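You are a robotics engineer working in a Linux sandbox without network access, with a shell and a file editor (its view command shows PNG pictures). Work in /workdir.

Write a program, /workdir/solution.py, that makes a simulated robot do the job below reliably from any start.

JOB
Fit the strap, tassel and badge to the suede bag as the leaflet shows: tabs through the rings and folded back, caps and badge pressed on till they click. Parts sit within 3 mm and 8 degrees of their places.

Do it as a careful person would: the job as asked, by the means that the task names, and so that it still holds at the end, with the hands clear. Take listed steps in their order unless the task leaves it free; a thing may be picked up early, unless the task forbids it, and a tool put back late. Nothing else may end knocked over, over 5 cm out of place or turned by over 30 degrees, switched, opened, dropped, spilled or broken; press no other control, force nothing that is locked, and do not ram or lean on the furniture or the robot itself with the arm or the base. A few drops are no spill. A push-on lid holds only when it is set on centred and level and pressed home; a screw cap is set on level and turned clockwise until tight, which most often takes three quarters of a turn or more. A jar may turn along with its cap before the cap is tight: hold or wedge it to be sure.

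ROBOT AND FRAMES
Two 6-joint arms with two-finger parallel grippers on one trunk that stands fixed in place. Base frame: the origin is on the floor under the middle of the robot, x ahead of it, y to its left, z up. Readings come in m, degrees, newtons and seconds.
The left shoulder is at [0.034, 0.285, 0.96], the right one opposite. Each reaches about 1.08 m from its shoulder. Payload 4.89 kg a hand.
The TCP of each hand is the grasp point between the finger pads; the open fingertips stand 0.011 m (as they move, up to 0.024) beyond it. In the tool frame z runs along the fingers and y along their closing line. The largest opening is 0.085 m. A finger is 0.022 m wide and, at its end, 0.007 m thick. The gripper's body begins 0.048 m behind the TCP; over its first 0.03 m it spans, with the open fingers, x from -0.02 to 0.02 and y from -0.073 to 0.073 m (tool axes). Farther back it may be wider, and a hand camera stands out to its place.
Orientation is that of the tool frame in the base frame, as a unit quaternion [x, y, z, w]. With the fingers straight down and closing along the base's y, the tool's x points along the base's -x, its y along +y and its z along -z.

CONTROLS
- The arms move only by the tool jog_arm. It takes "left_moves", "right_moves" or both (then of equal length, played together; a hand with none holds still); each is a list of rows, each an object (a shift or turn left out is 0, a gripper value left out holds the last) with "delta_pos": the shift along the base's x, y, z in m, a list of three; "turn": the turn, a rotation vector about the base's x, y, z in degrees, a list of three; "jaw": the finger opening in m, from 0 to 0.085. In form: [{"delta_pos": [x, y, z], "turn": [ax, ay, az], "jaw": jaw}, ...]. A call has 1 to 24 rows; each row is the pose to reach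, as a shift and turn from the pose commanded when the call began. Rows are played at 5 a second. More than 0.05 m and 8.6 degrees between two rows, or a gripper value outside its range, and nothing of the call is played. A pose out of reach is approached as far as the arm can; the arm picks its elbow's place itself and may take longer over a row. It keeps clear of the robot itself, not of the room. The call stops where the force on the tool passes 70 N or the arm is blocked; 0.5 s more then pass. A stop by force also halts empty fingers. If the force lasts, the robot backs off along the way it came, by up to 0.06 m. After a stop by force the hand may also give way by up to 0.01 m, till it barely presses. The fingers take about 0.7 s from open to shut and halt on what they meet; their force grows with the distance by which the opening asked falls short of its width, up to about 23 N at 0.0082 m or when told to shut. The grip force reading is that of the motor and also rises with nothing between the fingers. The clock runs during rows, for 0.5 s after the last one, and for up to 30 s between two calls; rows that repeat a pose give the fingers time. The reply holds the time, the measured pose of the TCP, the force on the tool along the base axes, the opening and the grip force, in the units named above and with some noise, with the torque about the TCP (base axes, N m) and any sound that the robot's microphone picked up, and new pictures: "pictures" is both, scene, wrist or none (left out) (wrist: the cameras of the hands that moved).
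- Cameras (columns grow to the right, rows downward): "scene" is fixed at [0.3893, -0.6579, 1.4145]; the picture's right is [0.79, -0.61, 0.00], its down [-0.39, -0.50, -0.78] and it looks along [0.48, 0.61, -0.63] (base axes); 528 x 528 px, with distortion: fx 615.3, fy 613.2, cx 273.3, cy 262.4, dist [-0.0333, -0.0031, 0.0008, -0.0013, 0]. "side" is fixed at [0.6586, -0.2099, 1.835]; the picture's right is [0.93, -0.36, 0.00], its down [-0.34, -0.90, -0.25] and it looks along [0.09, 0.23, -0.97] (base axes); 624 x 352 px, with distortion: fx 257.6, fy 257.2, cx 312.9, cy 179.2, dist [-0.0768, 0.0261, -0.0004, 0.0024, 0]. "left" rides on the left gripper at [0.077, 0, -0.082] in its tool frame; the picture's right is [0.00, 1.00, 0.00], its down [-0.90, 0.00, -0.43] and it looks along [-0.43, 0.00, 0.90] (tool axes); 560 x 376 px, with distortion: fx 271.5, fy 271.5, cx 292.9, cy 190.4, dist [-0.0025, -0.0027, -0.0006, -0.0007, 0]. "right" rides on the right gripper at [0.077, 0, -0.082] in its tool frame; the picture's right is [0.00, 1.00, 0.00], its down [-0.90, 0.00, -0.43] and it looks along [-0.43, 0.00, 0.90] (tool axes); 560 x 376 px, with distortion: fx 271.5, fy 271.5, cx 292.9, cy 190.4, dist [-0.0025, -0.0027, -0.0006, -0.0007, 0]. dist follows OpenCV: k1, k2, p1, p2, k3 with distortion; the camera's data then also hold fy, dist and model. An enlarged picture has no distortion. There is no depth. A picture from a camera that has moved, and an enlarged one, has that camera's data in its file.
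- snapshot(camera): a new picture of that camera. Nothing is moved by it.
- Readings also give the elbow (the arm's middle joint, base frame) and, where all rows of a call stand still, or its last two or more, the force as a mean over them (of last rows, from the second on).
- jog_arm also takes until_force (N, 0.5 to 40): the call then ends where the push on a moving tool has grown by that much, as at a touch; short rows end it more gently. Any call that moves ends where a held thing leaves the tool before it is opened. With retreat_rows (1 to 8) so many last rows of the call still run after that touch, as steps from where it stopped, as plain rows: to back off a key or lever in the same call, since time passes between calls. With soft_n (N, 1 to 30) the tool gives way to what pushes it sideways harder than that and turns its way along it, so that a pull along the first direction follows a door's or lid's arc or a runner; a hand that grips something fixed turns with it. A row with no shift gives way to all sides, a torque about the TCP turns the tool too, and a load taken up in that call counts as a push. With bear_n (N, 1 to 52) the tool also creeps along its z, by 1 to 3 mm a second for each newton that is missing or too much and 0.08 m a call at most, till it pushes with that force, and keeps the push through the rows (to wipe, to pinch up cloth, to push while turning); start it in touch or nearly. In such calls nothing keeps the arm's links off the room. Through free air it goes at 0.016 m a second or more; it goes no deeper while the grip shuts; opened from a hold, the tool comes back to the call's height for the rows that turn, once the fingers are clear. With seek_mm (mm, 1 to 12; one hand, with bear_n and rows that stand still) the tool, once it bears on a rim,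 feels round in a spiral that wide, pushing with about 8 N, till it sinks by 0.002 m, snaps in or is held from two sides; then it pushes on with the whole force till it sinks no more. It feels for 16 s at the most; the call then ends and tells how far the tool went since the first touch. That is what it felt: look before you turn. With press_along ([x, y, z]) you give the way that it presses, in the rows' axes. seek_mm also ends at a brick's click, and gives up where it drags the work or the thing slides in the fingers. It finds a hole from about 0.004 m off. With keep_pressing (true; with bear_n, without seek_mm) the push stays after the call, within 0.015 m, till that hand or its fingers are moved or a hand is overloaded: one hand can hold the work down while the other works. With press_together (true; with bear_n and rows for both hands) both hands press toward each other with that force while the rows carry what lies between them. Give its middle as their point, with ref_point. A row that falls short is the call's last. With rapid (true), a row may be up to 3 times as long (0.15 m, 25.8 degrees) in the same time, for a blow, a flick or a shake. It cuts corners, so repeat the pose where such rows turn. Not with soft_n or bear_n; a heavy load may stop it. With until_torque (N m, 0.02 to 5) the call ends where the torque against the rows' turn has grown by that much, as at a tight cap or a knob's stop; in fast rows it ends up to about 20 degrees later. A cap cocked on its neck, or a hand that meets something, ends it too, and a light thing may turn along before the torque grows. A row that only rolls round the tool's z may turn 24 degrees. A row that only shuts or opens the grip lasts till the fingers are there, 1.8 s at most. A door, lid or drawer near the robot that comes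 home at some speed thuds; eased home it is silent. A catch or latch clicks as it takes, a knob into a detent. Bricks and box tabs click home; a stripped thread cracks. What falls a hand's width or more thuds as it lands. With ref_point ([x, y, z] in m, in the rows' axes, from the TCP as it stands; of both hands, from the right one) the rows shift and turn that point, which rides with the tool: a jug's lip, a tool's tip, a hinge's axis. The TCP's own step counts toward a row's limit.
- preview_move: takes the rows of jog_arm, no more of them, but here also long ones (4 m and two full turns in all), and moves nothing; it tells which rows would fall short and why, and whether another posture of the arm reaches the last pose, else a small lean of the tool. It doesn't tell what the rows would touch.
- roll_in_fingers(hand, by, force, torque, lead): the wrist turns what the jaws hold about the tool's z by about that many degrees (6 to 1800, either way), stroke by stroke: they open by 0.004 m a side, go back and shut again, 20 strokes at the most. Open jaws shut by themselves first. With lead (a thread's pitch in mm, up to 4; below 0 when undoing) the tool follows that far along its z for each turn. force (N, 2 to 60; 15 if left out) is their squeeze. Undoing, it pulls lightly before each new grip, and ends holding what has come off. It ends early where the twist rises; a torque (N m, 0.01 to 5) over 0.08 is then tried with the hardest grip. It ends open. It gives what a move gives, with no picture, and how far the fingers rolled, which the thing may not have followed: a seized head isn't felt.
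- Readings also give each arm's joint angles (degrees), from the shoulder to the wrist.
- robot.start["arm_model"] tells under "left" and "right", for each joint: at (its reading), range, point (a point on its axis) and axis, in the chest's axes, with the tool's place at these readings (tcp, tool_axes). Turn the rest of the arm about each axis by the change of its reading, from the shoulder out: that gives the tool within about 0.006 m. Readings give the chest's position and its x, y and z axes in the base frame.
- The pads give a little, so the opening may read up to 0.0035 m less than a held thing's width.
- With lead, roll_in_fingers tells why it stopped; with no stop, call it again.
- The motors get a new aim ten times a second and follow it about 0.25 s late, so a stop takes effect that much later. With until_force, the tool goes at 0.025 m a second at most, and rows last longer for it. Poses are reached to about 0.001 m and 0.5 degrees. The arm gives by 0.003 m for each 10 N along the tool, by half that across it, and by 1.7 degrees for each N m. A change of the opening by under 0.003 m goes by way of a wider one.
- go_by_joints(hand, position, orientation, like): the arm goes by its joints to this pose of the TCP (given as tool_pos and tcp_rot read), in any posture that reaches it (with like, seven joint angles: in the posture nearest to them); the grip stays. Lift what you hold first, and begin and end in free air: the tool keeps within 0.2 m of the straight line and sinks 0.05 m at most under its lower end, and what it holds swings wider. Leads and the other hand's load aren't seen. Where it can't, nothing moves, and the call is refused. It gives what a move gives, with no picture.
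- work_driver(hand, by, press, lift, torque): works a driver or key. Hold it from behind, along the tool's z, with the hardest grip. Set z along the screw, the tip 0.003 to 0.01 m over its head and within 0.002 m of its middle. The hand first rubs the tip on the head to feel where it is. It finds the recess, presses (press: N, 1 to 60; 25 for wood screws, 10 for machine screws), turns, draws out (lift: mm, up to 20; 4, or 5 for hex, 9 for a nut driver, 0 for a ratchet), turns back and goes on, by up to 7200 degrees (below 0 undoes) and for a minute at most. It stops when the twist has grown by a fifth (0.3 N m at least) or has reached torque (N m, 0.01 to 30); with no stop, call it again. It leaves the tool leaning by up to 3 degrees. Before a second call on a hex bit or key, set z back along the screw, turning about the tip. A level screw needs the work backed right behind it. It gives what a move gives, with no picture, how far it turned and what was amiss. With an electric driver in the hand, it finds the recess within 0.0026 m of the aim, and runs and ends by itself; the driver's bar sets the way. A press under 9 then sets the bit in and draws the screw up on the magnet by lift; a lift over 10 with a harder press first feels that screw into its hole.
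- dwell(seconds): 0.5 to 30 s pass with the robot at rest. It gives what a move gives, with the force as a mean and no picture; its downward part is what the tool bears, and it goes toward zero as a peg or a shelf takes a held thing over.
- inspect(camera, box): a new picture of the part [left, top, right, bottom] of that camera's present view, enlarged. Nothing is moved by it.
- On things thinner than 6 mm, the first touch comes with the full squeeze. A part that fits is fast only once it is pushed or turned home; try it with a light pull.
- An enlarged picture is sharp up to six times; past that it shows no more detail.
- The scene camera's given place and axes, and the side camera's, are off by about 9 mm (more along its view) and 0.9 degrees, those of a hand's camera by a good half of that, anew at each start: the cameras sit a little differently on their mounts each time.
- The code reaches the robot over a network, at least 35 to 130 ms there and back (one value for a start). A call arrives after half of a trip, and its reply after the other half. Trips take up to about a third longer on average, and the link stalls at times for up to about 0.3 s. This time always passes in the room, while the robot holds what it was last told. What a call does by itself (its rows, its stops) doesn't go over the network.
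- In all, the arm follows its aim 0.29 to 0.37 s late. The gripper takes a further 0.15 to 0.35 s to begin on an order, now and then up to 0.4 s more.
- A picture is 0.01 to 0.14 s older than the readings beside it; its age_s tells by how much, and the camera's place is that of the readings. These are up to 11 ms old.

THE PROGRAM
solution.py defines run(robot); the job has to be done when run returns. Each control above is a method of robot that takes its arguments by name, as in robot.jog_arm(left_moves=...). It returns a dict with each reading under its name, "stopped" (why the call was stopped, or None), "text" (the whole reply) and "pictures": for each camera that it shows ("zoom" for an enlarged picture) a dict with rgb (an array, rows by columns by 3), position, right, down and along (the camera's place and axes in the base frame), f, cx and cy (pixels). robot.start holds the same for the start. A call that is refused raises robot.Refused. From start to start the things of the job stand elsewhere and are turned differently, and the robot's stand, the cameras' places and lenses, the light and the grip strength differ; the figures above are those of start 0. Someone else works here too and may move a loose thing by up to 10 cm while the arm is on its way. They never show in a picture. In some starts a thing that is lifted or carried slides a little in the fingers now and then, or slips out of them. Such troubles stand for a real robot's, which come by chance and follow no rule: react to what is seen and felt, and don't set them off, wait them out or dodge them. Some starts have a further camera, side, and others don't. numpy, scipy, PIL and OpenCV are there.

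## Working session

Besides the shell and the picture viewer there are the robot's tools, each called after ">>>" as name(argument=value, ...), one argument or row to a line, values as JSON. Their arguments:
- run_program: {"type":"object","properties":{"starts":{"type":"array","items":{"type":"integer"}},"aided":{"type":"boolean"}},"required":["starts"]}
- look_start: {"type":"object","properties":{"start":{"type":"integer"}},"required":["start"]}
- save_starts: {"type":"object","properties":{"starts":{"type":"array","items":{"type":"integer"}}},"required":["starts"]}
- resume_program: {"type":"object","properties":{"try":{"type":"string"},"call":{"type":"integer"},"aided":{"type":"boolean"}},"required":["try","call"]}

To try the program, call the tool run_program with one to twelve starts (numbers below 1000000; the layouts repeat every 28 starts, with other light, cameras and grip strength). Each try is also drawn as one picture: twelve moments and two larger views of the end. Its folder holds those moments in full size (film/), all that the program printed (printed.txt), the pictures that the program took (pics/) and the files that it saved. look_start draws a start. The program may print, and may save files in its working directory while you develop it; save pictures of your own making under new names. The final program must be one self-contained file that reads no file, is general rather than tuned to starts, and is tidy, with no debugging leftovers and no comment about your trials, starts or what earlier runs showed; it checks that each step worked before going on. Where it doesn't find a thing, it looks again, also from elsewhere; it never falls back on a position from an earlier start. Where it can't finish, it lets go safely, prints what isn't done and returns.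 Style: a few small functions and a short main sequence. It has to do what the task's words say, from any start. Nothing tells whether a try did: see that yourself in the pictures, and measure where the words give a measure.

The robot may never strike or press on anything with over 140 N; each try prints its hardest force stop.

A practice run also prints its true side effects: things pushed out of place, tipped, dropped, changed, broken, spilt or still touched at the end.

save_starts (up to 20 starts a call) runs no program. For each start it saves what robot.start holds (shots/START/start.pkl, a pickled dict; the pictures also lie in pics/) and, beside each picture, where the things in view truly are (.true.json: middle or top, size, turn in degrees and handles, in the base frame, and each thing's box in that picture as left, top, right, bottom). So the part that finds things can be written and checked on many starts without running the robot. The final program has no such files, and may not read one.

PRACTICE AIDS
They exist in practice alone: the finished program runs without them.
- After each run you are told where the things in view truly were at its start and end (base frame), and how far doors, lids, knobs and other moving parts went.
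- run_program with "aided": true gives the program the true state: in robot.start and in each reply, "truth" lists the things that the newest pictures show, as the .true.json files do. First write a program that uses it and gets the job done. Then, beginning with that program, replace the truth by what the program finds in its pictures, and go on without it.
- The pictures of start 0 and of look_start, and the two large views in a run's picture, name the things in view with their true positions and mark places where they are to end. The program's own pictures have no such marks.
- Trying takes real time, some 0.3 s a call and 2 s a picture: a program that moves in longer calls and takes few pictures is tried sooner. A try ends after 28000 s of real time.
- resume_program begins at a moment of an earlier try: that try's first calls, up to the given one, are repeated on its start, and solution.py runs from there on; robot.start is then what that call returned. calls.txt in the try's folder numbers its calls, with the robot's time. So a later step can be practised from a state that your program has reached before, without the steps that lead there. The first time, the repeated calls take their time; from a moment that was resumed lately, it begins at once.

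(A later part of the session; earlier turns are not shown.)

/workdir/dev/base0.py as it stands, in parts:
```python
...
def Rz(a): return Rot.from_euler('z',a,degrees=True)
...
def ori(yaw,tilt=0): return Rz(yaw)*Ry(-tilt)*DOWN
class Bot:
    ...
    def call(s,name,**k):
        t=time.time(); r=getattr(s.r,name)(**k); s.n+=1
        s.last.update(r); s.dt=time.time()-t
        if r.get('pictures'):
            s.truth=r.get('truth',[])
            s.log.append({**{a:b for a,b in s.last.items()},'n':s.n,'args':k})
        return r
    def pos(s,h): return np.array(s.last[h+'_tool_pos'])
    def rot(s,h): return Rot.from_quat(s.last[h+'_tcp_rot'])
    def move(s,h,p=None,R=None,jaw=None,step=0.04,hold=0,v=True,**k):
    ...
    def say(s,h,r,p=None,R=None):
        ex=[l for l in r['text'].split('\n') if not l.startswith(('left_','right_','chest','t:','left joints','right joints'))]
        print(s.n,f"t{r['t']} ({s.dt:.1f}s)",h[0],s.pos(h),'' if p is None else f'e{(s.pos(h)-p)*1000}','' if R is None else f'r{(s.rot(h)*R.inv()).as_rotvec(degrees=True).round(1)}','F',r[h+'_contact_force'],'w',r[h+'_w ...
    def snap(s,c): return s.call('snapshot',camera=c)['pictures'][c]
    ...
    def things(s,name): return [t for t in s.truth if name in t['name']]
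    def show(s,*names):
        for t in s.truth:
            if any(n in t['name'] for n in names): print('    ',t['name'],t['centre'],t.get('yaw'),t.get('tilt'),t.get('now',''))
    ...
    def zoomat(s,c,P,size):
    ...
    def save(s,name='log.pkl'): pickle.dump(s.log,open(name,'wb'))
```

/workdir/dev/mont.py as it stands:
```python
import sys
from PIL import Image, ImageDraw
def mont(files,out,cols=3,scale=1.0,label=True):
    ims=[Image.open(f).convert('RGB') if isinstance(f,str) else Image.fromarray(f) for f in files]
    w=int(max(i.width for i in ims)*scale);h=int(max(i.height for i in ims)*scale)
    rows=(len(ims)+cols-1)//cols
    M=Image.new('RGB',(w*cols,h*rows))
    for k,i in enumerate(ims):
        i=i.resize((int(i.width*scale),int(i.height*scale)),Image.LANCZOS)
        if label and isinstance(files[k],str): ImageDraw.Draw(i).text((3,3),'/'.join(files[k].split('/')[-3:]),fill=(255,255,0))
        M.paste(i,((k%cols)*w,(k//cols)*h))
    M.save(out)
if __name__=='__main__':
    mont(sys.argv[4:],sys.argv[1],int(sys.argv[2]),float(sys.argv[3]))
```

>>> run_program(
  starts=[5,33],
  aided=true,
)

```text
start 5: the program ran to its end; ended at 38 s after 33 calls; force stops 0; side effects: none; picture: runs/005_start5/film.png
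truly, at the start (base frame, m): tan suede bag middle [0.859, 0.032, 0.775], turned -16.0 degrees; red tassel middle [0.976, -0.292, 0.747], turned 63.0 degrees; strap ring middle [0.629, 0.322, 0.745], turned -33.0 degrees; strap ring middle [0.682, 0.239, 0.745], turned -67.0 degrees; rivet cap middle [0.836, -0.398, 0.754], turned -47.0 degrees; rivet cap middle [0.608, -0.167, 0.745], turned -147.0 degrees; rivet cap middle [0.741, -0.436, 0.745], turned 59.0 degrees; rivet cap middle [0.741, -0.174, 0.747], turned 179.0 degrees; rivet cap middle [0.801, -0.35, 0.754], turned -5.0 degrees; brass badge middle [0.758, -0.356, 0.761], turned -95.0 degrees; left leather tab middle [0.791, 0.124, 0.831], turned to 0.0 degrees (shut 90.0, open 0.0); middle leather tab middle [0.866, 0.056, 0.821], turned to -0.0 degrees (shut 90.0, open 0.0); rivet board middle [0.751, -0.305, 0.749], turned -95.0 degrees; right leather tab middle [0.965, 0.076, 0.831], turned to 0.0 degrees (shut 90.0, open 0.0); looped shoulder strap middle [0.757, 0.364, 0.75], its own corners [[0.648, 0.329, 0.745], [0.692, 0.256, 0.745], [0.701, 0.234, 0.745], [0.627, 0.342, 0.745]], 90% lying open
truly, at the end (base frame, m): tan suede bag middle [0.865, 0.029, 0.775], turned -15.0 degrees; red tassel middle [0.976, -0.292, 0.747], turned 63.0 degrees; strap ring middle [0.795, 0.14, 0.801], turned 9.0 degrees; strap ring middle [0.682, 0.239, 0.745], turned -69.0 degrees; rivet cap middle [0.836, -0.398, 0.754], turned -47.0 degrees; rivet cap middle [0.608, -0.167, 0.745], turned -147.0 degrees; rivet cap middle [0.741, -0.436, 0.745], turned 59.0 degrees; rivet cap middle [0.741, -0.174, 0.747], turned 179.0 degrees; rivet cap middle [0.801, -0.35, 0.754], turned -5.0 degrees; brass badge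 middle [0.758, -0.356, 0.761], turned -95.0 degrees; left leather tab middle [0.79, 0.096, 0.813], turned to 68.0 degrees (shut 90.0, open 0.0); middle leather tab middle [0.872, 0.053, 0.821], turned to -0.0 degrees (shut 90.0, open 0.0); looped shoulder strap middle [0.79, 0.288, 0.759], its own corners [[0.804, 0.158, 0.799], [0.693, 0.256, 0.746], [0.701, 0.233, 0.746], [0.78, 0.154, 0.8]], 87% lying open; right leather tab middle [0.97, 0.073, 0.831], turned to 0.0 degrees (shut 90.0, open 0.0); rivet board middle [0.751, -0.305, 0.749], turned -95.0 degrees
truly, parts that move: left leather tab turns from 90 (shut) to 0 (open) degrees: 0 at the start, -0.5 to 70.5 on the way, 68 at the end; middle leather tab turns from 90 (shut) to 0 (open) degrees: -0 at the start, -0 to -0 on the way, -0 at the end; right leather tab turns from 90 (shut) to 0 (open) degrees: 0 at the start, 0 to 0 on the way, 0 at the end
uede bag [  6.6   3.8 775. ] 1.0 0 ;     strap ring [-92.3  90.9 801. ] 25.0 9 ;     strap ring [-227.2  155.2  745. ] -53.0 0 ;     left leather tab [-84.   47.5 813. ] 0.0 None 68.0;
33 t38.3 (2.3s) l [0.6677 0.0831 0.9024] e[2.3305 0.7788 2.4   ]  F [-0.4, 0.2, 0.2] w 0.0 []
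     tan suede bag [  6.6   3.8 775. ] 1.0 0 ;     strap ring [-91.3  91.2 801. ] 25.0 9 ;     strap ring [-227.2  155.2  745. ] -53.0 0 ;     left leather tab [-84.   47.5 813. ] 0.0 None 68.0;
Tue Dec 22 15:44:12 2026

start 33: the program ran to its end; ended at 35 s after 33 calls; force stops 0; side effects: none; picture: runs/005_start33/film.png
truly, at the start (base frame, m): tan suede bag middle [0.859, 0.032, 0.775], turned -16.0 degrees; red tassel middle [0.976, -0.292, 0.747], turned 63.0 degrees; strap ring middle [0.629, 0.322, 0.745], turned -33.0 degrees; strap ring middle [0.682, 0.238, 0.745], turned -67.0 degrees; rivet cap middle [0.836, -0.398, 0.754], turned -47.0 degrees; rivet cap middle [0.608, -0.167, 0.745], turned -147.0 degrees; rivet cap middle [0.741, -0.436, 0.745], turned 59.0 degrees; rivet cap middle [0.741, -0.174, 0.747], turned 179.0 degrees; rivet cap middle [0.801, -0.351, 0.754], turned -5.0 degrees; brass badge middle [0.758, -0.357, 0.761], turned -95.0 degrees; left leather tab middle [0.791, 0.124, 0.831], turned to 0.0 degrees (shut 90.0, open 0.0); rivet board middle [0.751, -0.306, 0.749], turned -95.0 degrees; middle leather tab middle [0.866, 0.055, 0.821], turned to -0.0 degrees (shut 90.0, open 0.0); looped shoulder strap middle [0.757, 0.364, 0.75], its own corners [[0.648, 0.329, 0.745], [0.692, 0.256, 0.745], [0.701, 0.233, 0.745], [0.628, 0.342, 0.745]], 90% lying open
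truly, at the end (base frame, m): tan suede bag middle [0.865, 0.029, 0.775], turned -15.0 degrees; red tassel middle [0.976, -0.292, 0.747], turned 63.0 degrees; strap ring middle [0.794, 0.14, 0.802], turned 10.0 degrees; strap ring middle [0.682, 0.238, 0.745], turned -68.0 degrees; rivet cap middle [0.836, -0.398, 0.754], turned -47.0 degrees; rivet cap middle [0.608, -0.167, 0.745], turned -147.0 degrees; rivet cap middle [0.741, -0.436, 0.745], turned 59.0 degrees; rivet cap middle [0.741, -0.174, 0.747], turned 179.0 degrees; rivet cap middle [0.801, -0.351, 0.754], turned -5.0 degrees; brass badge middle [0.758, -0.357, 0.761], turned -95.0 degrees; left leather tab middle [0.79, 0.096, 0.813], turned to 68.5 degrees (shut 90.0, open 0.0); middle leather tab middle [0.871, 0.053, 0.821], turned to -0.0 degrees (shut 90.0, open 0.0); looped shoulder strap middle [0.788, 0.289, 0.759], its own corners [[0.803, 0.158, 0.799], [0.693, 0.255, 0.746], [0.701, 0.233, 0.746], [0.78, 0.154, 0.801]], 86% lying open; right leather tab middle [0.97, 0.073, 0.831], turned to 0.0 degrees (shut 90.0, open 0.0); rivet board middle [0.751, -0.306, 0.749], turned -95.0 degrees
truly, parts that move: left leather tab turns from 90 (shut) to 0 (open) degrees: 0 at the start, -0.7 to 71 on the way, 68.5 at the end; middle leather tab turns from 90 (shut) to 0 (open) degrees: -0 at the start, -0 to -0 on the way, -0 at the end; right leather tab turns from 90 (shut) to 0 (open) degrees: 0 at the start, 0 to 0 on the way, 0 at the end
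de bag [  6.6   3.8 775. ] 1.0 0 ;     strap ring [-92.3  90.9 802. ] 26.0 9 ;     strap ring [-226.9  154.2  745. ] -52.0 0 ;     left leather tab [-84.   47.5 813. ] 0.0 None 68.5;
33 t35.0 (3.4s) l [0.6686 0.0807 0.9004] e[ 3.2305 -1.6212  0.4   ]  F [0.0, 0.7, 0.4] w 0.0 []
     tan suede bag [  6.6   3.8 775. ] 1.0 0 ;     strap ring [-92.3  90.9 802. ] 26.0 9 ;     strap ring [-226.9  154.2  745. ] -52.0 0 ;     left leather tab [-84.   47.5 813. ] 0.0 None 68.5;
Tue Dec 22 15:44:08 2026
```

```bash
cd /workdir; d=$(ls -d runs/*start5 | tail -1); cat $d/printed.txt | tr -s ' '; grep -E "Dec|centre" runs/*start33/printed.txt; python3 dev/mont.py v/a.png 4 0.75 $(ls $d/pics/*.png | grep -v 000_ | tail -8)
```

```text
Tue Dec 22 15:42:50 2026
{'name': 'tan suede bag', 'centre': [0.859, 0.032, 0.775], 'size': [0.31, 0.229, 0.07], 'yaw': -16.0, 'tilt': 0, 'foot_top_z': [0.74, 0.809]}
1 t2.5 (2.9s) l [0.6373 0.3361 0.8003] e[-0.4142 0.6813 0.3 ] r[-0.4 -0.1 0.1] F [0.1, 0.3, 0.1] w 0.0453 []
2 t3.5 (1.4s) l [0.6383 0.3348 0.7664] e[ 0.5858 -0.6187 0.4 ] r[0.4 0.1 0.1] F [-0.5, 0.2, 0.1] w 0.0453 []
3 t5.7 (5.3s) l [0.6382 0.3348 0.7663] F [0.4, 0.6, 0.3] w 0.0241 []
4 t7.2 (4.9s) l [0.6389 0.3348 0.8896] e[ 1.1858 -0.6187 -0.4 ] F [0.1, -0.5, -0.3] w 0.0241 []
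5 t10.0 (9.5s) l [0.8035 0.1627 0.8939] e[ 1.2447 2.0764 -1.1 ] r[ 0.1 0.2 -0.3] F [0.0, 0.3, 0.3] w 0.0241 []
 tan suede bag [ -0. 5. 775.] 0.0 0 ; strap ring [-89.6 100. 873. ] 0.0 0 ; strap ring [-227.2 155.2 745. ] -52.0 0 ; left leather tab [-90.7 74.7 831. ] 0.0 None 0.0;
7 t11.3 (3.3s) l [0.8001 0.1612 0.8505] e[-2.1553 0.5764 0.5 ] F [-0.2, -0.7, 0.0] w 0.0241 []
 tan suede bag [ -0. 5. 775.] 0.0 0 ; strap ring [-92.3 98.2 830. ] 0.0 0 ; strap ring [-227.2 155.2 745. ] -53.0 0 ; left leather tab [-90.7 74.7 831. ] 0.0 None 0.0;
8 t12.2 (3.2s) l [0.8045 0.165 0.8304] e[ 0.8665 -0.4299 0.4 ] F [0.4, 0.6, -0.3] w 0.0241 []
 tan suede bag [ -0. 5. 775.] 0.0 0 ; strap ring [-89.2 102.2 809. ] 0.0 0 ; strap ring [-227.2 155.2 745. ] -53.0 0 ; left leather tab [-90.7 74.7 831. ] 0.0 None 0.0;
9 t14.4 (6.3s) l [0.8029 0.1645 0.8221] e[-0.7335 -0.9299 7.1 ] F [-0.5, 0.7, 0.4] w 0.0241 ["stopped in row 8 (left hand): the force on the tool changed by as much as was asked; the commanded pose now lies on the row's line, as far along as th"]
 tan suede bag [ -0. 5. 775.] 0.0 0 ; strap ring [-90.2 101.9 801. ] 0.0 0 ; strap ring [-227.2 155.2 745. ] -53.0 0 ; left leather tab [-90.7 74.7 831. ] 0.0 None -0.0;
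11 t16.7 (6.5s) l [0.8028 0.1644 0.8223] F [-0.1, 1.2, -0.2] w 0.045 []
 tan suede bag [ -0. 5. 775.] 0.0 0 ; strap ring [-96.1 97.1 800. ] 19.0 25 ; strap ring [-227.2 155.2 745. ] -53.0 0 ; left leather tab [-91. 75.7 831. ] 0.0 None -0.5;
12 t18.0 (2.3s) l [0.8028 0.164 0.8985] e[-0.8335 -1.4299 -1.5 ] F [-0.9, 0.2, -0.1] w 0.045 []
 tan suede bag [ -0. 5. 775.] 0.0 0 ; strap ring [-96.1 97.1 800. ] 19.0 25 ; strap ring [-227.2 155.2 745. ] -53.0 0 ; left leather tab [-91. 75.7 831. ] 0.0 None -0.5;
16 t19.9 (1.7s) l [0.8007 0.1535 0.8994] e[ 0.6498 0.5665 -0.6 ] F [0.0, -1.2, 0.6] w 0.0097 []
17 t20.8 (0.8s) l [0.8003 0.1515 0.8658] e[ 0.2498 -1.4335 0.8 ] F [-0.3, -0.1, 0.3] w 0.0097 []
 tan suede bag [ -0. 5. 775.] 0.0 0 ; strap ring [-96.1 97.1 800. ] 19.0 25 ; strap ring [-227.2 155.2 745. ] -53.0 0 ; left leather tab [-91. 75.7 831. ] 0.0 None -0.5;
18 t22.2 (1.7s) l [0.7913 0.1253 0.8605] e[-0.4811 1.2043 0.5 ] F [0.2, -0.8, 0.3] w 0.0097 []
 tan suede bag [ -0. 5. 775.] 0.0 0 ; strap ring [-96.8 95.8 801. ] 21.0 21 ; strap ring [-227.2 155.2 745. ] -53.0 0 ; left leather tab [-90.2 65.5 829. ] 0.0 None 19.6;
20 t23.6 (3.6s) l [0.7858 0.1053 0.8445] e[-0.4683 0.4296 -0.5 ] F [0.0, -0.2, 0.4] w 0.0097 []
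 tan suede bag [ -0. 5. 775.] 0.0 0 ; strap ring [-97.2 93.6 801. ] 24.0 10 ; strap ring [-227.2 155.2 745. ] -53.0 0 ; left leather tab [-89.9 50. 815. ] 0.0 None 63.5;
21 t25.8 (4.6s) l [0.7862 0.0962 0.8417] e[3.515 3.826 6.7 ] F [3.0, 12.3, 11.0] w 0.009 []
 tan suede bag [ 0.3 4. 775. ] 1.0 0 ; strap ring [-97.6 91.4 801. ] 25.0 9 ; strap ring [-227.2 155.2 745. ] -53.0 0 ; left leather tab [-90.3 47.8 812. ] 0.0 None 70.5;
23 t27.5 (2.7s) l [0.7863 0.0961 0.8423] e[ 3.615 3.726 22.3 ] F [0.8, 0.7, 3.4] w 0.0087 ["stopped in row 5 (left hand): the force on the tool changed by as much as was asked; the commanded pose now lies on the row's line, as far along as th"]
 tan suede bag [ 0.3 4. 775. ] 1.0 0 ; strap ring [-97.6 91.4 802. ] 25.0 9 ; strap ring [-227.2 155.2 745. ] -53.0 0 ; left leather tab [-90.3 47.8 812. ] 0.0 None 70.4;
25 t28.9 (2.5s) l [0.7876 0.111 0.8988] e[-0.0465 1.3232 -1.2 ] F [0.0, 0.4, 0.6] w 0.0093 []
 tan suede bag [ 0.3 4. 775. ] 1.0 0 ; strap ring [-97.6 91.4 801. ] 25.0 9 ; strap ring [-227.2 155.2 745. ] -53.0 0 ; left leather tab [-90.3 47.8 813. ] 0.0 None 68.0;
 tan suede bag [ 0.3 4. 775. ] 1.0 0 ; strap ring [-97.6 91.4 801. ] 25.0 9 ; strap ring [-227.2 155.2 745. ] -53.0 0 ; left leather tab [-90.3 47.8 813. ] 0.0 None 68.0;
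29 t33.0 (1.4s) l [0.684 0.0751 0.9008] e[-0.5947 -1.7084 0.8 ] r[ 0.4 -0.1 0.1] F [-0.3, 0.2, -0.1] w 0.0 []
30 t34.3 (1.4s) l [0.6844 0.0759 0.7886] e[-0.1947 -0.9084 -1.4 ] F [-1.0, 0.5, 0.0] w 0.0 []
 tan suede bag [ 0.3 4. 775. ] 1.0 0 ; strap ring [-97.6 91.4 801. ] 25.0 9 ; strap ring [-227.2 155.2 745. ] -53.0 0 ; left leather tab [-90.3 47.8 813. ] 0.0 None 68.0;
31 t35.9 (1.4s) l [0.7043 0.0716 0.79 ] e[ 0.4801 0.3043 -0. ] F [0.4, 0.5, 0.6] w 0.0 []
 tan suede bag [ 0.3 4. 775. ] 1.0 0 ; strap ring [-97.6 91.4 801. ] 25.0 9 ; strap ring [-227.2 155.2 745. ] -53.0 0 ; left leather tab [-90.3 47.8 813. ] 0.0 None 68.0;
32 t37.0 (2.2s) l [0.7106 0.069 0.7907] e[-2.8326 0.4607 0.7 ] F [-9.7, 3.0, 1.0] w 0.0 []
 tan suede bag [ 6.6 3.8 775. ] 1.0 0 ; strap ring [-92.3 90.9 801. ] 25.0 9 ; strap ring [-227.2 155.2 745. ] -53.0 0 ; left leather tab [-84. 47.5 813. ] 0.0 None 68.0;
33 t38.3 (2.3s) l [0.6677 0.0831 0.9024] e[2.3305 0.7788 2.4 ] F [-0.4, 0.2, 0.2] w 0.0 []
 tan suede bag [ 6.6 3.8 775. ] 1.0 0 ; strap ring [-91.3 91.2 801. ] 25.0 9 ; strap ring [-227.2 155.2 745. ] -53.0 0 ; left leather tab [-84. 47.5 813. ] 0.0 None 68.0;
Tue Dec 22 15:44:12 2026
 
Tue Dec 22 15:42:50 2026
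{'name': 'tan suede bag', 'centre': [0.859, 0.032, 0.775], 'size': [0.31, 0.229, 0.07], 'yaw': -16.0, 'tilt': 0, 'foot_top_z': [0.74, 0.809]}
Tue Dec 22 15:44:08 2026
```

View /workdir/v/a.png

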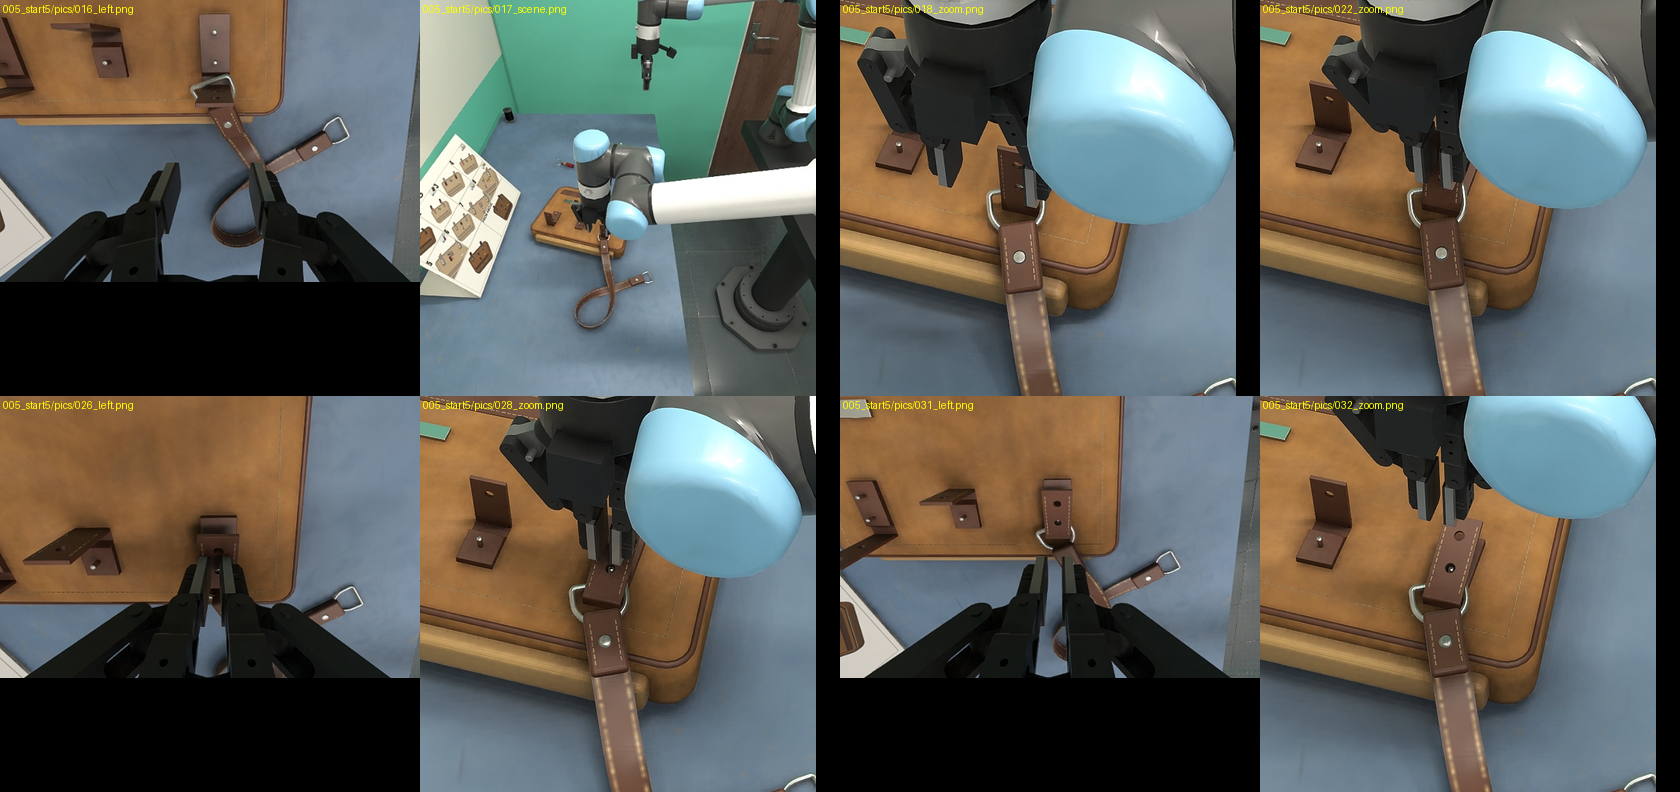

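```bash
cd /workdir; cat >> dev/base0.py <<'E'
    def path(s,paths,jaw=None,v=True,**k):
        a={}
        for h,P in paths.items():
            a[h+'_moves']=[dict(delta_pos=list(map(float,p-s.pos(h))),turn=list(map(float,(R*s.rot(h).inv()).as_rotvec(degrees=True))),**({} if jaw is None else {'jaw':jaw})) for p,R in P]
        r=s.call('jog_arm',**a,**k)
        for h,P in paths.items(): s.say(h,r,*P[-1])
    def setbag(s):
        t=[t for t in s.last['truth'] if 'bag' in t['name']][0]
        s.by=t['yaw']; s.B=Rz(s.by); s.O=np.array(t['centre'])*[1,1,0]-s.B.apply([0,0.005,0])
    def bag(s,x,y,z): return s.O+s.B.apply([x,y,z])
    def rel(s,*names):
        for t in s.last['truth']:
            if any(n in t['name'] for n in names): print('    ',t['name'][:9],(s.B.inv().apply(t['centre']-s.O)*1000).round(1),*([t['now']] if 'now' in t else [t.get('yaw',s.by)-s.by,t.get('tilt')]),end=';')
        print()
E
cat > dev/e4.py <<'E'
def testA(b):
    c=b.O.copy()
    def stroke(a0,a1,c0,c1,ql):
        P=lambda a,c,sg,z: c+Rz(a).apply([sg*ql[0],sg*ql[1],z])
        O=lambda a: ori(a-(a0+a1)/2+ql[2])
        b.move('left',P(a0-5,c0,1,0.92),O(a0),jaw=0); b.move('right',P(a0-5,c0,-1,0.92),O(a0),jaw=0)
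        b.path({h:[(P(a0-5,c0,sg,z),O(a0)) for z in (0.88,0.84,0.82,0.80)] for h,sg in (('left',1),('right',-1))})
        for lo,hi in((0,.5),(.5,1)):
            b.path({h:[(P(a0+(a1-a0)*u,c0+(c1-c0)*u,sg,0.8),O(a0+(a1-a0)*u)) for u in np.linspace(lo,hi,10)] for h,sg in (('left',1),('right',-1))},pictures='scene'); b.rel('bag')
        b.path({h:[(P(a1-5,c1,sg,z),O(a1)) for z in (0.80,0.84,0.88,0.92)] for h,sg in (('left',1),('right',-1))}); b.rel('bag')
    # bag yaw -171 == 9 ; ccw
    stroke(9,89,c,c+[-0.02,0.02,0],(0.168,0.07,-30)) if 0 else stroke2(b,c)
def stroke2(b,c):
    def stroke(a0,a1,c0,c1,ql):
        P=lambda a,c,sg,z: c+Rz(a).apply([sg*ql[0],sg*ql[1],z])
        O=lambda a: ori(a+ql[2])
        H=(('left',1),('right',-1))
        b.move('left',P(a0+6,c0,1,0.92),O(a0),jaw=0); b.move('right',P(a0+6,c0,-1,0.92),O(a0),jaw=0)
        b.path({h:[(P(a0+6,c0,sg,z),O(a0)) for z in (0.88,0.84,0.82,0.80)] for h,sg in H})
        for lo,hi in((0,.5),(.5,1)):
            b.path({h:[(P(a0+(a1-a0)*u,c0+(c1-c0)*u,sg,0.8),O(a0+(a1-a0)*u)) for u in np.linspace(lo,hi,10)] for h,sg in H},pictures='scene'); b.rel('bag')
        b.path({h:[(P(a1+6,c1,sg,z),O(a1)) for z in (0.80,0.84,0.88,0.92)] for h,sg in H}); b.rel('bag')
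    c=np.array([0.793,0.036,0])
    stroke(9,9-1,c,c,(-0.10,0.122,0)) if 0 else None
    # clockwise: left hand starts near the robot on the left long side
    stroke(9,-71,c,c+[-0.02,0.02,0],(-0.10,0.120,0))
def testB(b):
    h='left'; by=b.by; bag=b.bag
    def pick(t,yaw):
        g=np.array(t['centre'])*[1,1,0]+Rz(t['yaw']).apply([0,0.016,0])
        b.move(h,g+[0,0,0.82],ori(yaw),jaw=0.045)
        b.move(h,g+[0,0,0.766],ori(yaw))
        b.move(h,jaw=0.0); return g
    def place(x,F):
        b.move(h,bag(x,0.113,0.895),ori(by+90)); b.snap(h); b.rel('ring','tab')
        b.move(h,bag(x,0.113,0.85))
        b.move(h,bag(x,0.118,0.827))
        b.move(h,bag(x,0.118,0.81),until_force=F,step=0.003); b.rel('ring','tab')
        b.move(h,jaw=0.045)
        b.move(h,bag(x,0.118,0.92)); b.snap(h);b.snap('scene');b.rel('ring','tab')
    t=[t for t in b.things('ring') if t['tilt']<10][0]
    g=pick(t,t['yaw']+90)
    b.move(h,[0.70,0.3,1.1],ori(45))
    b.move(h,[0.70,0.40,1.31],ori(90)); b.snap('side'); b.rel('ring'); b.call('dwell',seconds=1);b.rel('ring'); b.snap('scene')
    b.move(h,[0.70,0.30,1.2],ori(90));b.rel('ring')
    b.move(h,bag(-0.09,0.113,0.92),ori(90));b.snap('side');b.rel('ring')
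    place(-0.09,25)
    b.snap('side')
    t=max(b.things('ring'),key=lambda t:t['centre'][1]); print(t)
    y=(t['yaw']+90+180)%360-180
    b.move(h,[0.72,0.3,0.92],ori(0))
    g=pick(t,y)
    # counter-clockwise turn is the one the wrist allows here
    b.move(h,g+[0,-0.05,0.9]);
    b.move(h,(g+bag(0.09,0.113,0))/2+[0,0,0.93],ori(0)); b.snap('side');b.rel('ring')
    place(0.09,5)
    b.move(h,bag(0,0.2,1.0)); b.snap(h);b.rel('ring','tab')
def testC(b):
    h='right'; by=b.by; bag=b.bag
    t=b.things('tassel')[0]; print(t)
    g=np.array(t['centre'])*[1,1,0]+Rz(t['yaw']).apply([0,-0.012,0]); y=t['yaw']-90
    b.move(h,g+[0,0,0.82],ori(y),jaw=0.04); b.snap(h)
    b.move(h,g+[0,0,0.775],ori(y)); b.move(h,jaw=0); b.move(h,g+[0,0,0.9],ori(y+60)); b.snap(h)
    R=ori(by+270-3)
    b.move(h,bag(0,-0.02,0.9),R); b.move(h,bag(0,-0.018,0.875),R); b.snap(h); b.rel('tassel','mid')
    b.move(h,bag(0,-0.018,0.83),until_force=5);b.move(h,bag(0,-0.019,0.815),until_force=5,step=0.003);b.rel('tassel','mid')
    b.move(h,jaw=0.04); b.move(h,bag(0,-0.019,0.88));b.snap(h);b.rel('tassel','mid')
    b.move(h,bag(0,0.01,0.85),jaw=0.009)
    b.path({h:[(bag(0,y,z),R) for y,z in((0.02,0.848),(0.03,0.845),(0.04,0.841),(0.047,0.837),(0.052,0.833))]});b.rel('tassel','mid')
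    b.move(h,bag(0,0.052,0.82),until_force=8,step=0.003);b.rel('tassel','mid')
    b.move(h,bag(0,0.045,0.88));b.snap(h);b.rel('tassel','mid')
    b.move(h,[0.733,-0.246,0.92],ori(0),jaw=0.03)
    b.move(h,[0.733,-0.246,0.78],ori(0)); b.move(h,[0.733,-0.246,0.766],ori(0)); b.move(h,jaw=0); b.zoomat(h,[0.733,-0.246,0.745],0.04); b.show('cap')
    b.move(h,[0.733,-0.246,0.91]); b.move(h,bag(0,0.052,0.91)); b.move(h,bag(0,0.052,0.845));b.move(h,bag(0,0.052,0.840)); b.zoomat(h,bag(0,0.052,0.81),0.04); b.rel('cap')
    for F in (5,15,25):
        b.move(h,bag(0,0.052,0.815),until_force=F,step=0.002); b.rel('cap')
    b.move(h,jaw=0.03); b.move(h,bag(0,0.052,0.86)); b.zoomat(h,bag(0,0.052,0.81),0.06);b.rel('cap','tassel','mid')
def run(robot):
    b=Bot(robot); print(time.ctime()); b.setbag()
    try: {-171:testA,-5:testB,-100:testC}[b.by](b)
    finally: print(time.ctime()); b.save(); print(' '*2000)
E
cat dev/base0.py dev/e4.py > solution.py
```

```text
(no output)
```

>>> run_program(
  starts=[0,13,2],
  aided=true,
)

```text
start 0: the program crashed; ended at 5 s after 3 calls; force stops 0; side effects: none; picture: runs/006_start0/film.png
truly, at the start (base frame, m): tan suede bag middle [0.793, 0.036, 0.775], turned -171.0 degrees; red tassel middle [0.925, -0.384, 0.752], turned -135.0 degrees; strap ring middle [0.783, 0.494, 0.745], turned 6.0 degrees; strap ring middle [0.791, 0.277, 0.745], turned -19.0 degrees; rivet cap middle [0.724, -0.269, 0.754], turned 6.0 degrees; rivet cap middle [0.772, -0.401, 0.745], turned -120.0 degrees; rivet cap middle [0.95, -0.2, 0.747], turned -92.0 degrees; rivet cap middle [0.947, -0.297, 0.745], turned -61.0 degrees; rivet cap middle [0.695, -0.124, 0.747], turned -175.0 degrees; brass badge middle [0.832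, -0.307, 0.761], turned -91.0 degrees; right leather tab middle [0.715, -0.047, 0.831], turned to 0.0 degrees (shut 90.0, open 0.0); middle leather tab middle [0.797, 0.012, 0.821], turned to -0.0 degrees (shut 90.0, open 0.0)
truly, at the end (base frame, m): tan suede bag middle [0.793, 0.036, 0.775], turned -171.0 degrees; red tassel middle [0.925, -0.384, 0.752], turned -135.0 degrees; strap ring middle [0.783, 0.494, 0.745], turned 6.0 degrees; strap ring middle [0.791, 0.277, 0.745], turned -19.0 degrees; rivet cap middle [0.724, -0.269, 0.754], turned 6.0 degrees; rivet cap middle [0.772, -0.401, 0.745], turned -120.0 degrees; rivet cap middle [0.95, -0.2, 0.747], turned -92.0 degrees; rivet cap middle [0.947, -0.297, 0.745], turned -61.0 degrees; rivet cap middle [0.695, -0.124, 0.747], turned -175.0 degrees; brass badge middle [0.832, -0.307, 0.761], turned -91.0 degrees; left leather tab middle [0.893, -0.019, 0.831], turned to 0.0 degrees (shut 90.0, open 0.0); middle leather tab middle [0.797, 0.012, 0.821], turned to -0.0 degrees (shut 90.0, open 0.0); right leather tab middle [0.715, -0.047, 0.831], turned to 0.0 degrees (shut 90.0, open 0.0); rivet board middle [0.82, -0.257, 0.749], turned -91.0 degrees; leaflet middle [1.199, 0.088, 0.873], turned -80.0 degrees; looped shoulder strap middle [0.821, 0.498, 0.749], its own corners [[0.793, 0.511, 0.745], [0.785, 0.296, 0.746], [0.808, 0.288, 0.746], [0.769, 0.509, 0.745]], 100% lying open
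truly, parts that move: right leather tab turns from 90 (shut) to 0 (open) degrees: 0 at the start, 0 to 0 on the way, 0 at the end; middle leather tab turns from 90 (shut) to 0 (open) degrees: -0 at the start, -0 to -0 on the way, -0 at the end; left leather tab turns from 90 (shut) to 0 (open) degrees: 0 at the start, 0 to 0 on the way, 0 at the end
                                                                                                                                                                                                                                                                                                                                                                                                                                                                                                                                                                                                                                                                                                                                                                                                                                                                                                                                                                                                                                                                                                                                     
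Traceback (most recent call last):
  File "solution.py", line 145, in run
    try: {-171:testA,-5:testB,-100:testC}[b.by](b)
         ~~~~~~~~~~~~~~~~~~~~~~~~~~~~~~~~~~~~~~^^^
  File "solution.py", line 77, in testA
    stroke(9,89,c,c+[-0.02,0.02,0],(0.168,0.07,-30)) if 0 else stroke2(b,c)
                                                               ~~~~~~~^^^^^
  File "solution.py", line 91, in stroke2
    stroke(9,-71,c,c+[-0.02,0.02,0],(-0.10,0.120,0))
    ~~~~~~^^^^^^^^^^^^^^^^^^^^^^^^^^^^^^^^^^^^^^^^^^
  File "solution.py", line 84, in stroke
    b.path({h:[(P(a0+6,c0,sg,z),O(a0)) for z in (0.88,0.84,0.82,0.80)] for h,sg in H})
    ~~~~~~^^^^^^^^^^^^^^^^^^^^^^^^^^^^^^^^^^^^^^^^^^^^^^^^^^^^^^^^^^^^^^^^^^^^^^^^^^^^
  File "solution.py", line 56, in path
    r=s.call('jog_arm',**a,**k)
  File "solution.py", line 14, in call
    t=time.time(); r=getattr(s.r,name)(**k); s.n+=1
                     ~~~~~~~~~~~~~~~~~^^^^^
Refused: row 1 steps farther than a row can; nothing moved

start 13: the program ran to its end; ended at 51 s after 39 calls; force stops 0; side effects: none; picture: runs/006_start13/film.png
truly, at the start (base frame, m): tan suede bag middle [0.779, -0.132, 0.775], turned -5.0 degrees; red tassel middle [0.613, -0.495, 0.747], turned -143.0 degrees; strap ring middle [0.744, 0.265, 0.745], turned -111.0 degrees; strap ring middle [0.63, 0.175, 0.756], turned 17.0 degrees; rivet cap middle [0.915, -0.53, 0.745], turned -114.0 degrees; rivet cap middle [0.77, -0.665, 0.745], turned -9.0 degrees; rivet cap middle [0.843, -0.385, 0.745], turned 152.0 degrees; rivet cap middle [0.631, -0.57, 0.745], turned -67.0 degrees; rivet cap middle [0.749, -0.453, 0.754], turned -9.0 degrees; brass badge middle [0.78, -0.57, 0.761], turned -90.0 degrees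; left leather tab middle [0.695, -0.054, 0.831], turned to 0.0 degrees (shut 90.0, open 0.0); middle leather tab middle [0.781, -0.107, 0.821], turned to -0.0 degrees (shut 90.0, open 0.0); rivet board middle [0.768, -0.52, 0.749], turned -90.0 degrees; looped shoulder strap middle [0.78, 0.147, 0.749], its own corners [[0.755, 0.248, 0.745], [0.625, 0.158, 0.766], [0.631, 0.16, 0.743], [0.764, 0.27, 0.745]], 91% lying open; right leather tab middle [0.875, -0.069, 0.831], turned to 0.0 degrees (shut 90.0, open 0.0)
truly, at the end (base frame, m): tan suede bag middle [0.779, -0.132, 0.775], turned -5.0 degrees; red tassel middle [0.613, -0.495, 0.747], turned -143.0 degrees; strap ring middle [0.698, -0.028, 0.799], turned -1.0 degrees; strap ring middle [0.883, -0.052, 0.816], turned -60.0 degrees; rivet cap middle [0.915, -0.53, 0.745], turned -114.0 degrees; rivet cap middle [0.77, -0.665, 0.745], turned -9.0 degrees; rivet cap middle [0.843, -0.385, 0.745], turned 152.0 degrees; rivet cap middle [0.631, -0.57, 0.745], turned -67.0 degrees; rivet cap middle [0.749, -0.453, 0.754], turned -9.0 degrees; brass badge middle [0.78, -0.57, 0.761], turned -90.0 degrees; looped shoulder strap middle [0.808, 0.015, 0.778], its own corners [[0.71, -0.014, 0.792], [0.87, -0.055, 0.831], [0.88, -0.072, 0.817], [0.686, -0.013, 0.793]], 95% lying open; left leather tab middle [0.695, -0.054, 0.831], turned to -0.5 degrees (shut 90.0, open 0.0); right leather tab middle [0.873, -0.087, 0.824], turned to 41.6 degrees (shut 90.0, open 0.0); middle leather tab middle [0.781, -0.108, 0.821], turned to -0.0 degrees (shut 90.0, open 0.0); leaflet middle [1.133, -0.083, 0.873], turned -90.0 degrees; rivet board middle [0.768, -0.52, 0.749], turned -90.0 degrees
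truly, parts that move: left leather tab turns from 90 (shut) to 0 (open) degrees: 0 at the start, -0.5 to 0 on the way, -0.5 at the end; middle leather tab turns from 90 (shut) to 0 (open) degrees: -0 at the start, -0 to -0 on the way, -0 at the end; right leather tab turns from 90 (shut) to 0 (open) degrees: 0 at the start, 0 to 42.7 on the way, 41.6 at the end
   strap rin [ 96.6  93.8 816. ] -55.0 128;     right lea [ 89.7  58.  824. ] 41.6;     middle le [ -0.1  29.1 821. ] -0.0;     left leat [-90.5  75.4 831. ] -0.5;
38 t51.3 (1.4s) l [0.7958 0.0617 0.9983] e[-0.1954 -0.558  -1.7   ]  F [-0.1, -0.4, -0.1] w 0.0458 []
     strap rin [-89.8 101.5 799. ] 4.0 24;     strap rin [ 96.6  93.8 816. ] -55.0 128;     left leat [-90.5  75.4 831. ] -0.5;     right lea [ 89.7  58.  824. ] 41.6;     middle le [ -0.1  29.1 821. ] -0.0;
Tue Dec 22 15:50:42 2026

start 2: the program crashed; ended at 19 s after 16 calls; force stops 0; side effects: none; picture: runs/006_start2/film.png
truly, at the start (base frame, m): tan suede bag middle [0.747, -0.043, 0.775], turned -100.0 degrees; red tassel middle [0.668, -0.437, 0.756], turned 49.0 degrees; strap ring middle [0.698, 0.322, 0.745], turned 19.0 degrees; strap ring middle [0.793, 0.219, 0.745], turned -5.0 degrees; rivet cap middle [0.733, -0.246, 0.745], turned -85.0 degrees; rivet cap middle [0.797, -0.361, 0.754], turned 49.0 degrees; rivet cap middle [0.826, -0.246, 0.745], turned 40.0 degrees; rivet cap middle [0.783, -0.456, 0.754], turned 107.0 degrees; rivet cap middle [0.778, -0.51, 0.754], turned 15.0 degrees; brass badge middle [0.739, -0.459, 0.761], turned -106.0 degrees; rivet board middle [0.742, -0.407, 0.749], turned -106.0 degrees; left leather tab middle [0.832, 0.034, 0.831], turned to 0.0 degrees (shut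 90.0, open 0.0); middle leather tab middle [0.771, -0.047, 0.821], turned to -0.0 degrees (shut 90.0, open 0.0); looped shoulder strap middle [0.74, 0.402, 0.749], its own corners [[0.705, 0.341, 0.745], [0.782, 0.236, 0.746], [0.806, 0.233, 0.746], [0.682, 0.333, 0.745]], 95% lying open; right leather tab middle [0.802, -0.143, 0.831], turned to 0.0 degrees (shut 90.0, open 0.0)
truly, at the end (base frame, m): tan suede bag middle [0.747, -0.043, 0.775], turned -100.0 degrees; red tassel middle [0.666, -0.435, 0.756], turned 48.0 degrees; strap ring middle [0.698, 0.322, 0.745], turned 19.0 degrees; strap ring middle [0.793, 0.219, 0.745], turned -5.0 degrees; rivet cap middle [0.733, -0.246, 0.745], turned -85.0 degrees; rivet cap middle [0.797, -0.361, 0.754], turned 49.0 degrees; rivet cap middle [0.826, -0.246, 0.745], turned 40.0 degrees; rivet cap middle [0.783, -0.456, 0.754], turned 107.0 degrees; rivet cap middle [0.778, -0.51, 0.754], turned 15.0 degrees; brass badge middle [0.739, -0.459, 0.761], turned -106.0 degrees; middle leather tab middle [0.771, -0.047, 0.821], turned to -0.0 degrees (shut 90.0, open 0.0); right leather tab middle [0.802, -0.143, 0.831], turned to 0.0 degrees (shut 90.0, open 0.0); left leather tab middle [0.832, 0.034, 0.831], turned to 0.0 degrees (shut 90.0, open 0.0); looped shoulder strap middle [0.74, 0.402, 0.749], its own corners [[0.705, 0.341, 0.745], [0.782, 0.236, 0.746], [0.806, 0.233, 0.746], [0.682, 0.333, 0.745]], 95% lying open; rivet board middle [0.742, -0.407, 0.749], turned -106.0 degrees; leaflet middle [1.198, -0.063, 0.873], turned -93.0 degrees
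truly, parts that move: left leather tab turns from 90 (shut) to 0 (open) degrees: 0 at the start, 0 to 0 on the way, 0 at the end; middle leather tab turns from 90 (shut) to 0 (open) degrees: -0 at the start, -0 to -0 on the way, -0 at the end; right leather tab turns from 90 (shut) to 0 (open) degrees: 0 at the start, 0 to 0 on the way, 0 at the end
                                                                                                                                                                                                                                                                                                                                                                                                                                                                                                                                                                                                                                                                                                                                                                                                                                                                                                                                                                                                                                                                                                                                                                                                                                                                                                                                                                                                                 
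Traceback (most recent call last):
  File "solution.py", line 145, in run
    try: {-171:testA,-5:testB,-100:testC}[b.by](b)
         ~~~~~~~~~~~~~~~~~~~~~~~~~~~~~~~~~~~~~~^^^
  File "solution.py", line 134, in testC
    b.path({h:[(bag(0,y,z),R) for y,z in((0.02,0.848),(0.03,0.845),(0.04,0.841),(0.047,0.837),(0.052,0.833))]});b.rel('tassel','mid')
    ~~~~~~^^^^^^^^^^^^^^^^^^^^^^^^^^^^^^^^^^^^^^^^^^^^^^^^^^^^^^^^^^^^^^^^^^^^^^^^^^^^^^^^^^^^^^^^^^^^^^^^^^^^^
  File "solution.py", line 56, in path
    r=s.call('jog_arm',**a,**k)
  File "solution.py", line 14, in call
    t=time.time(); r=getattr(s.r,name)(**k); s.n+=1
                     ~~~~~~~~~~~~~~~~~^^^^^
Refused: row 1 steps farther than a row can; nothing moved
```

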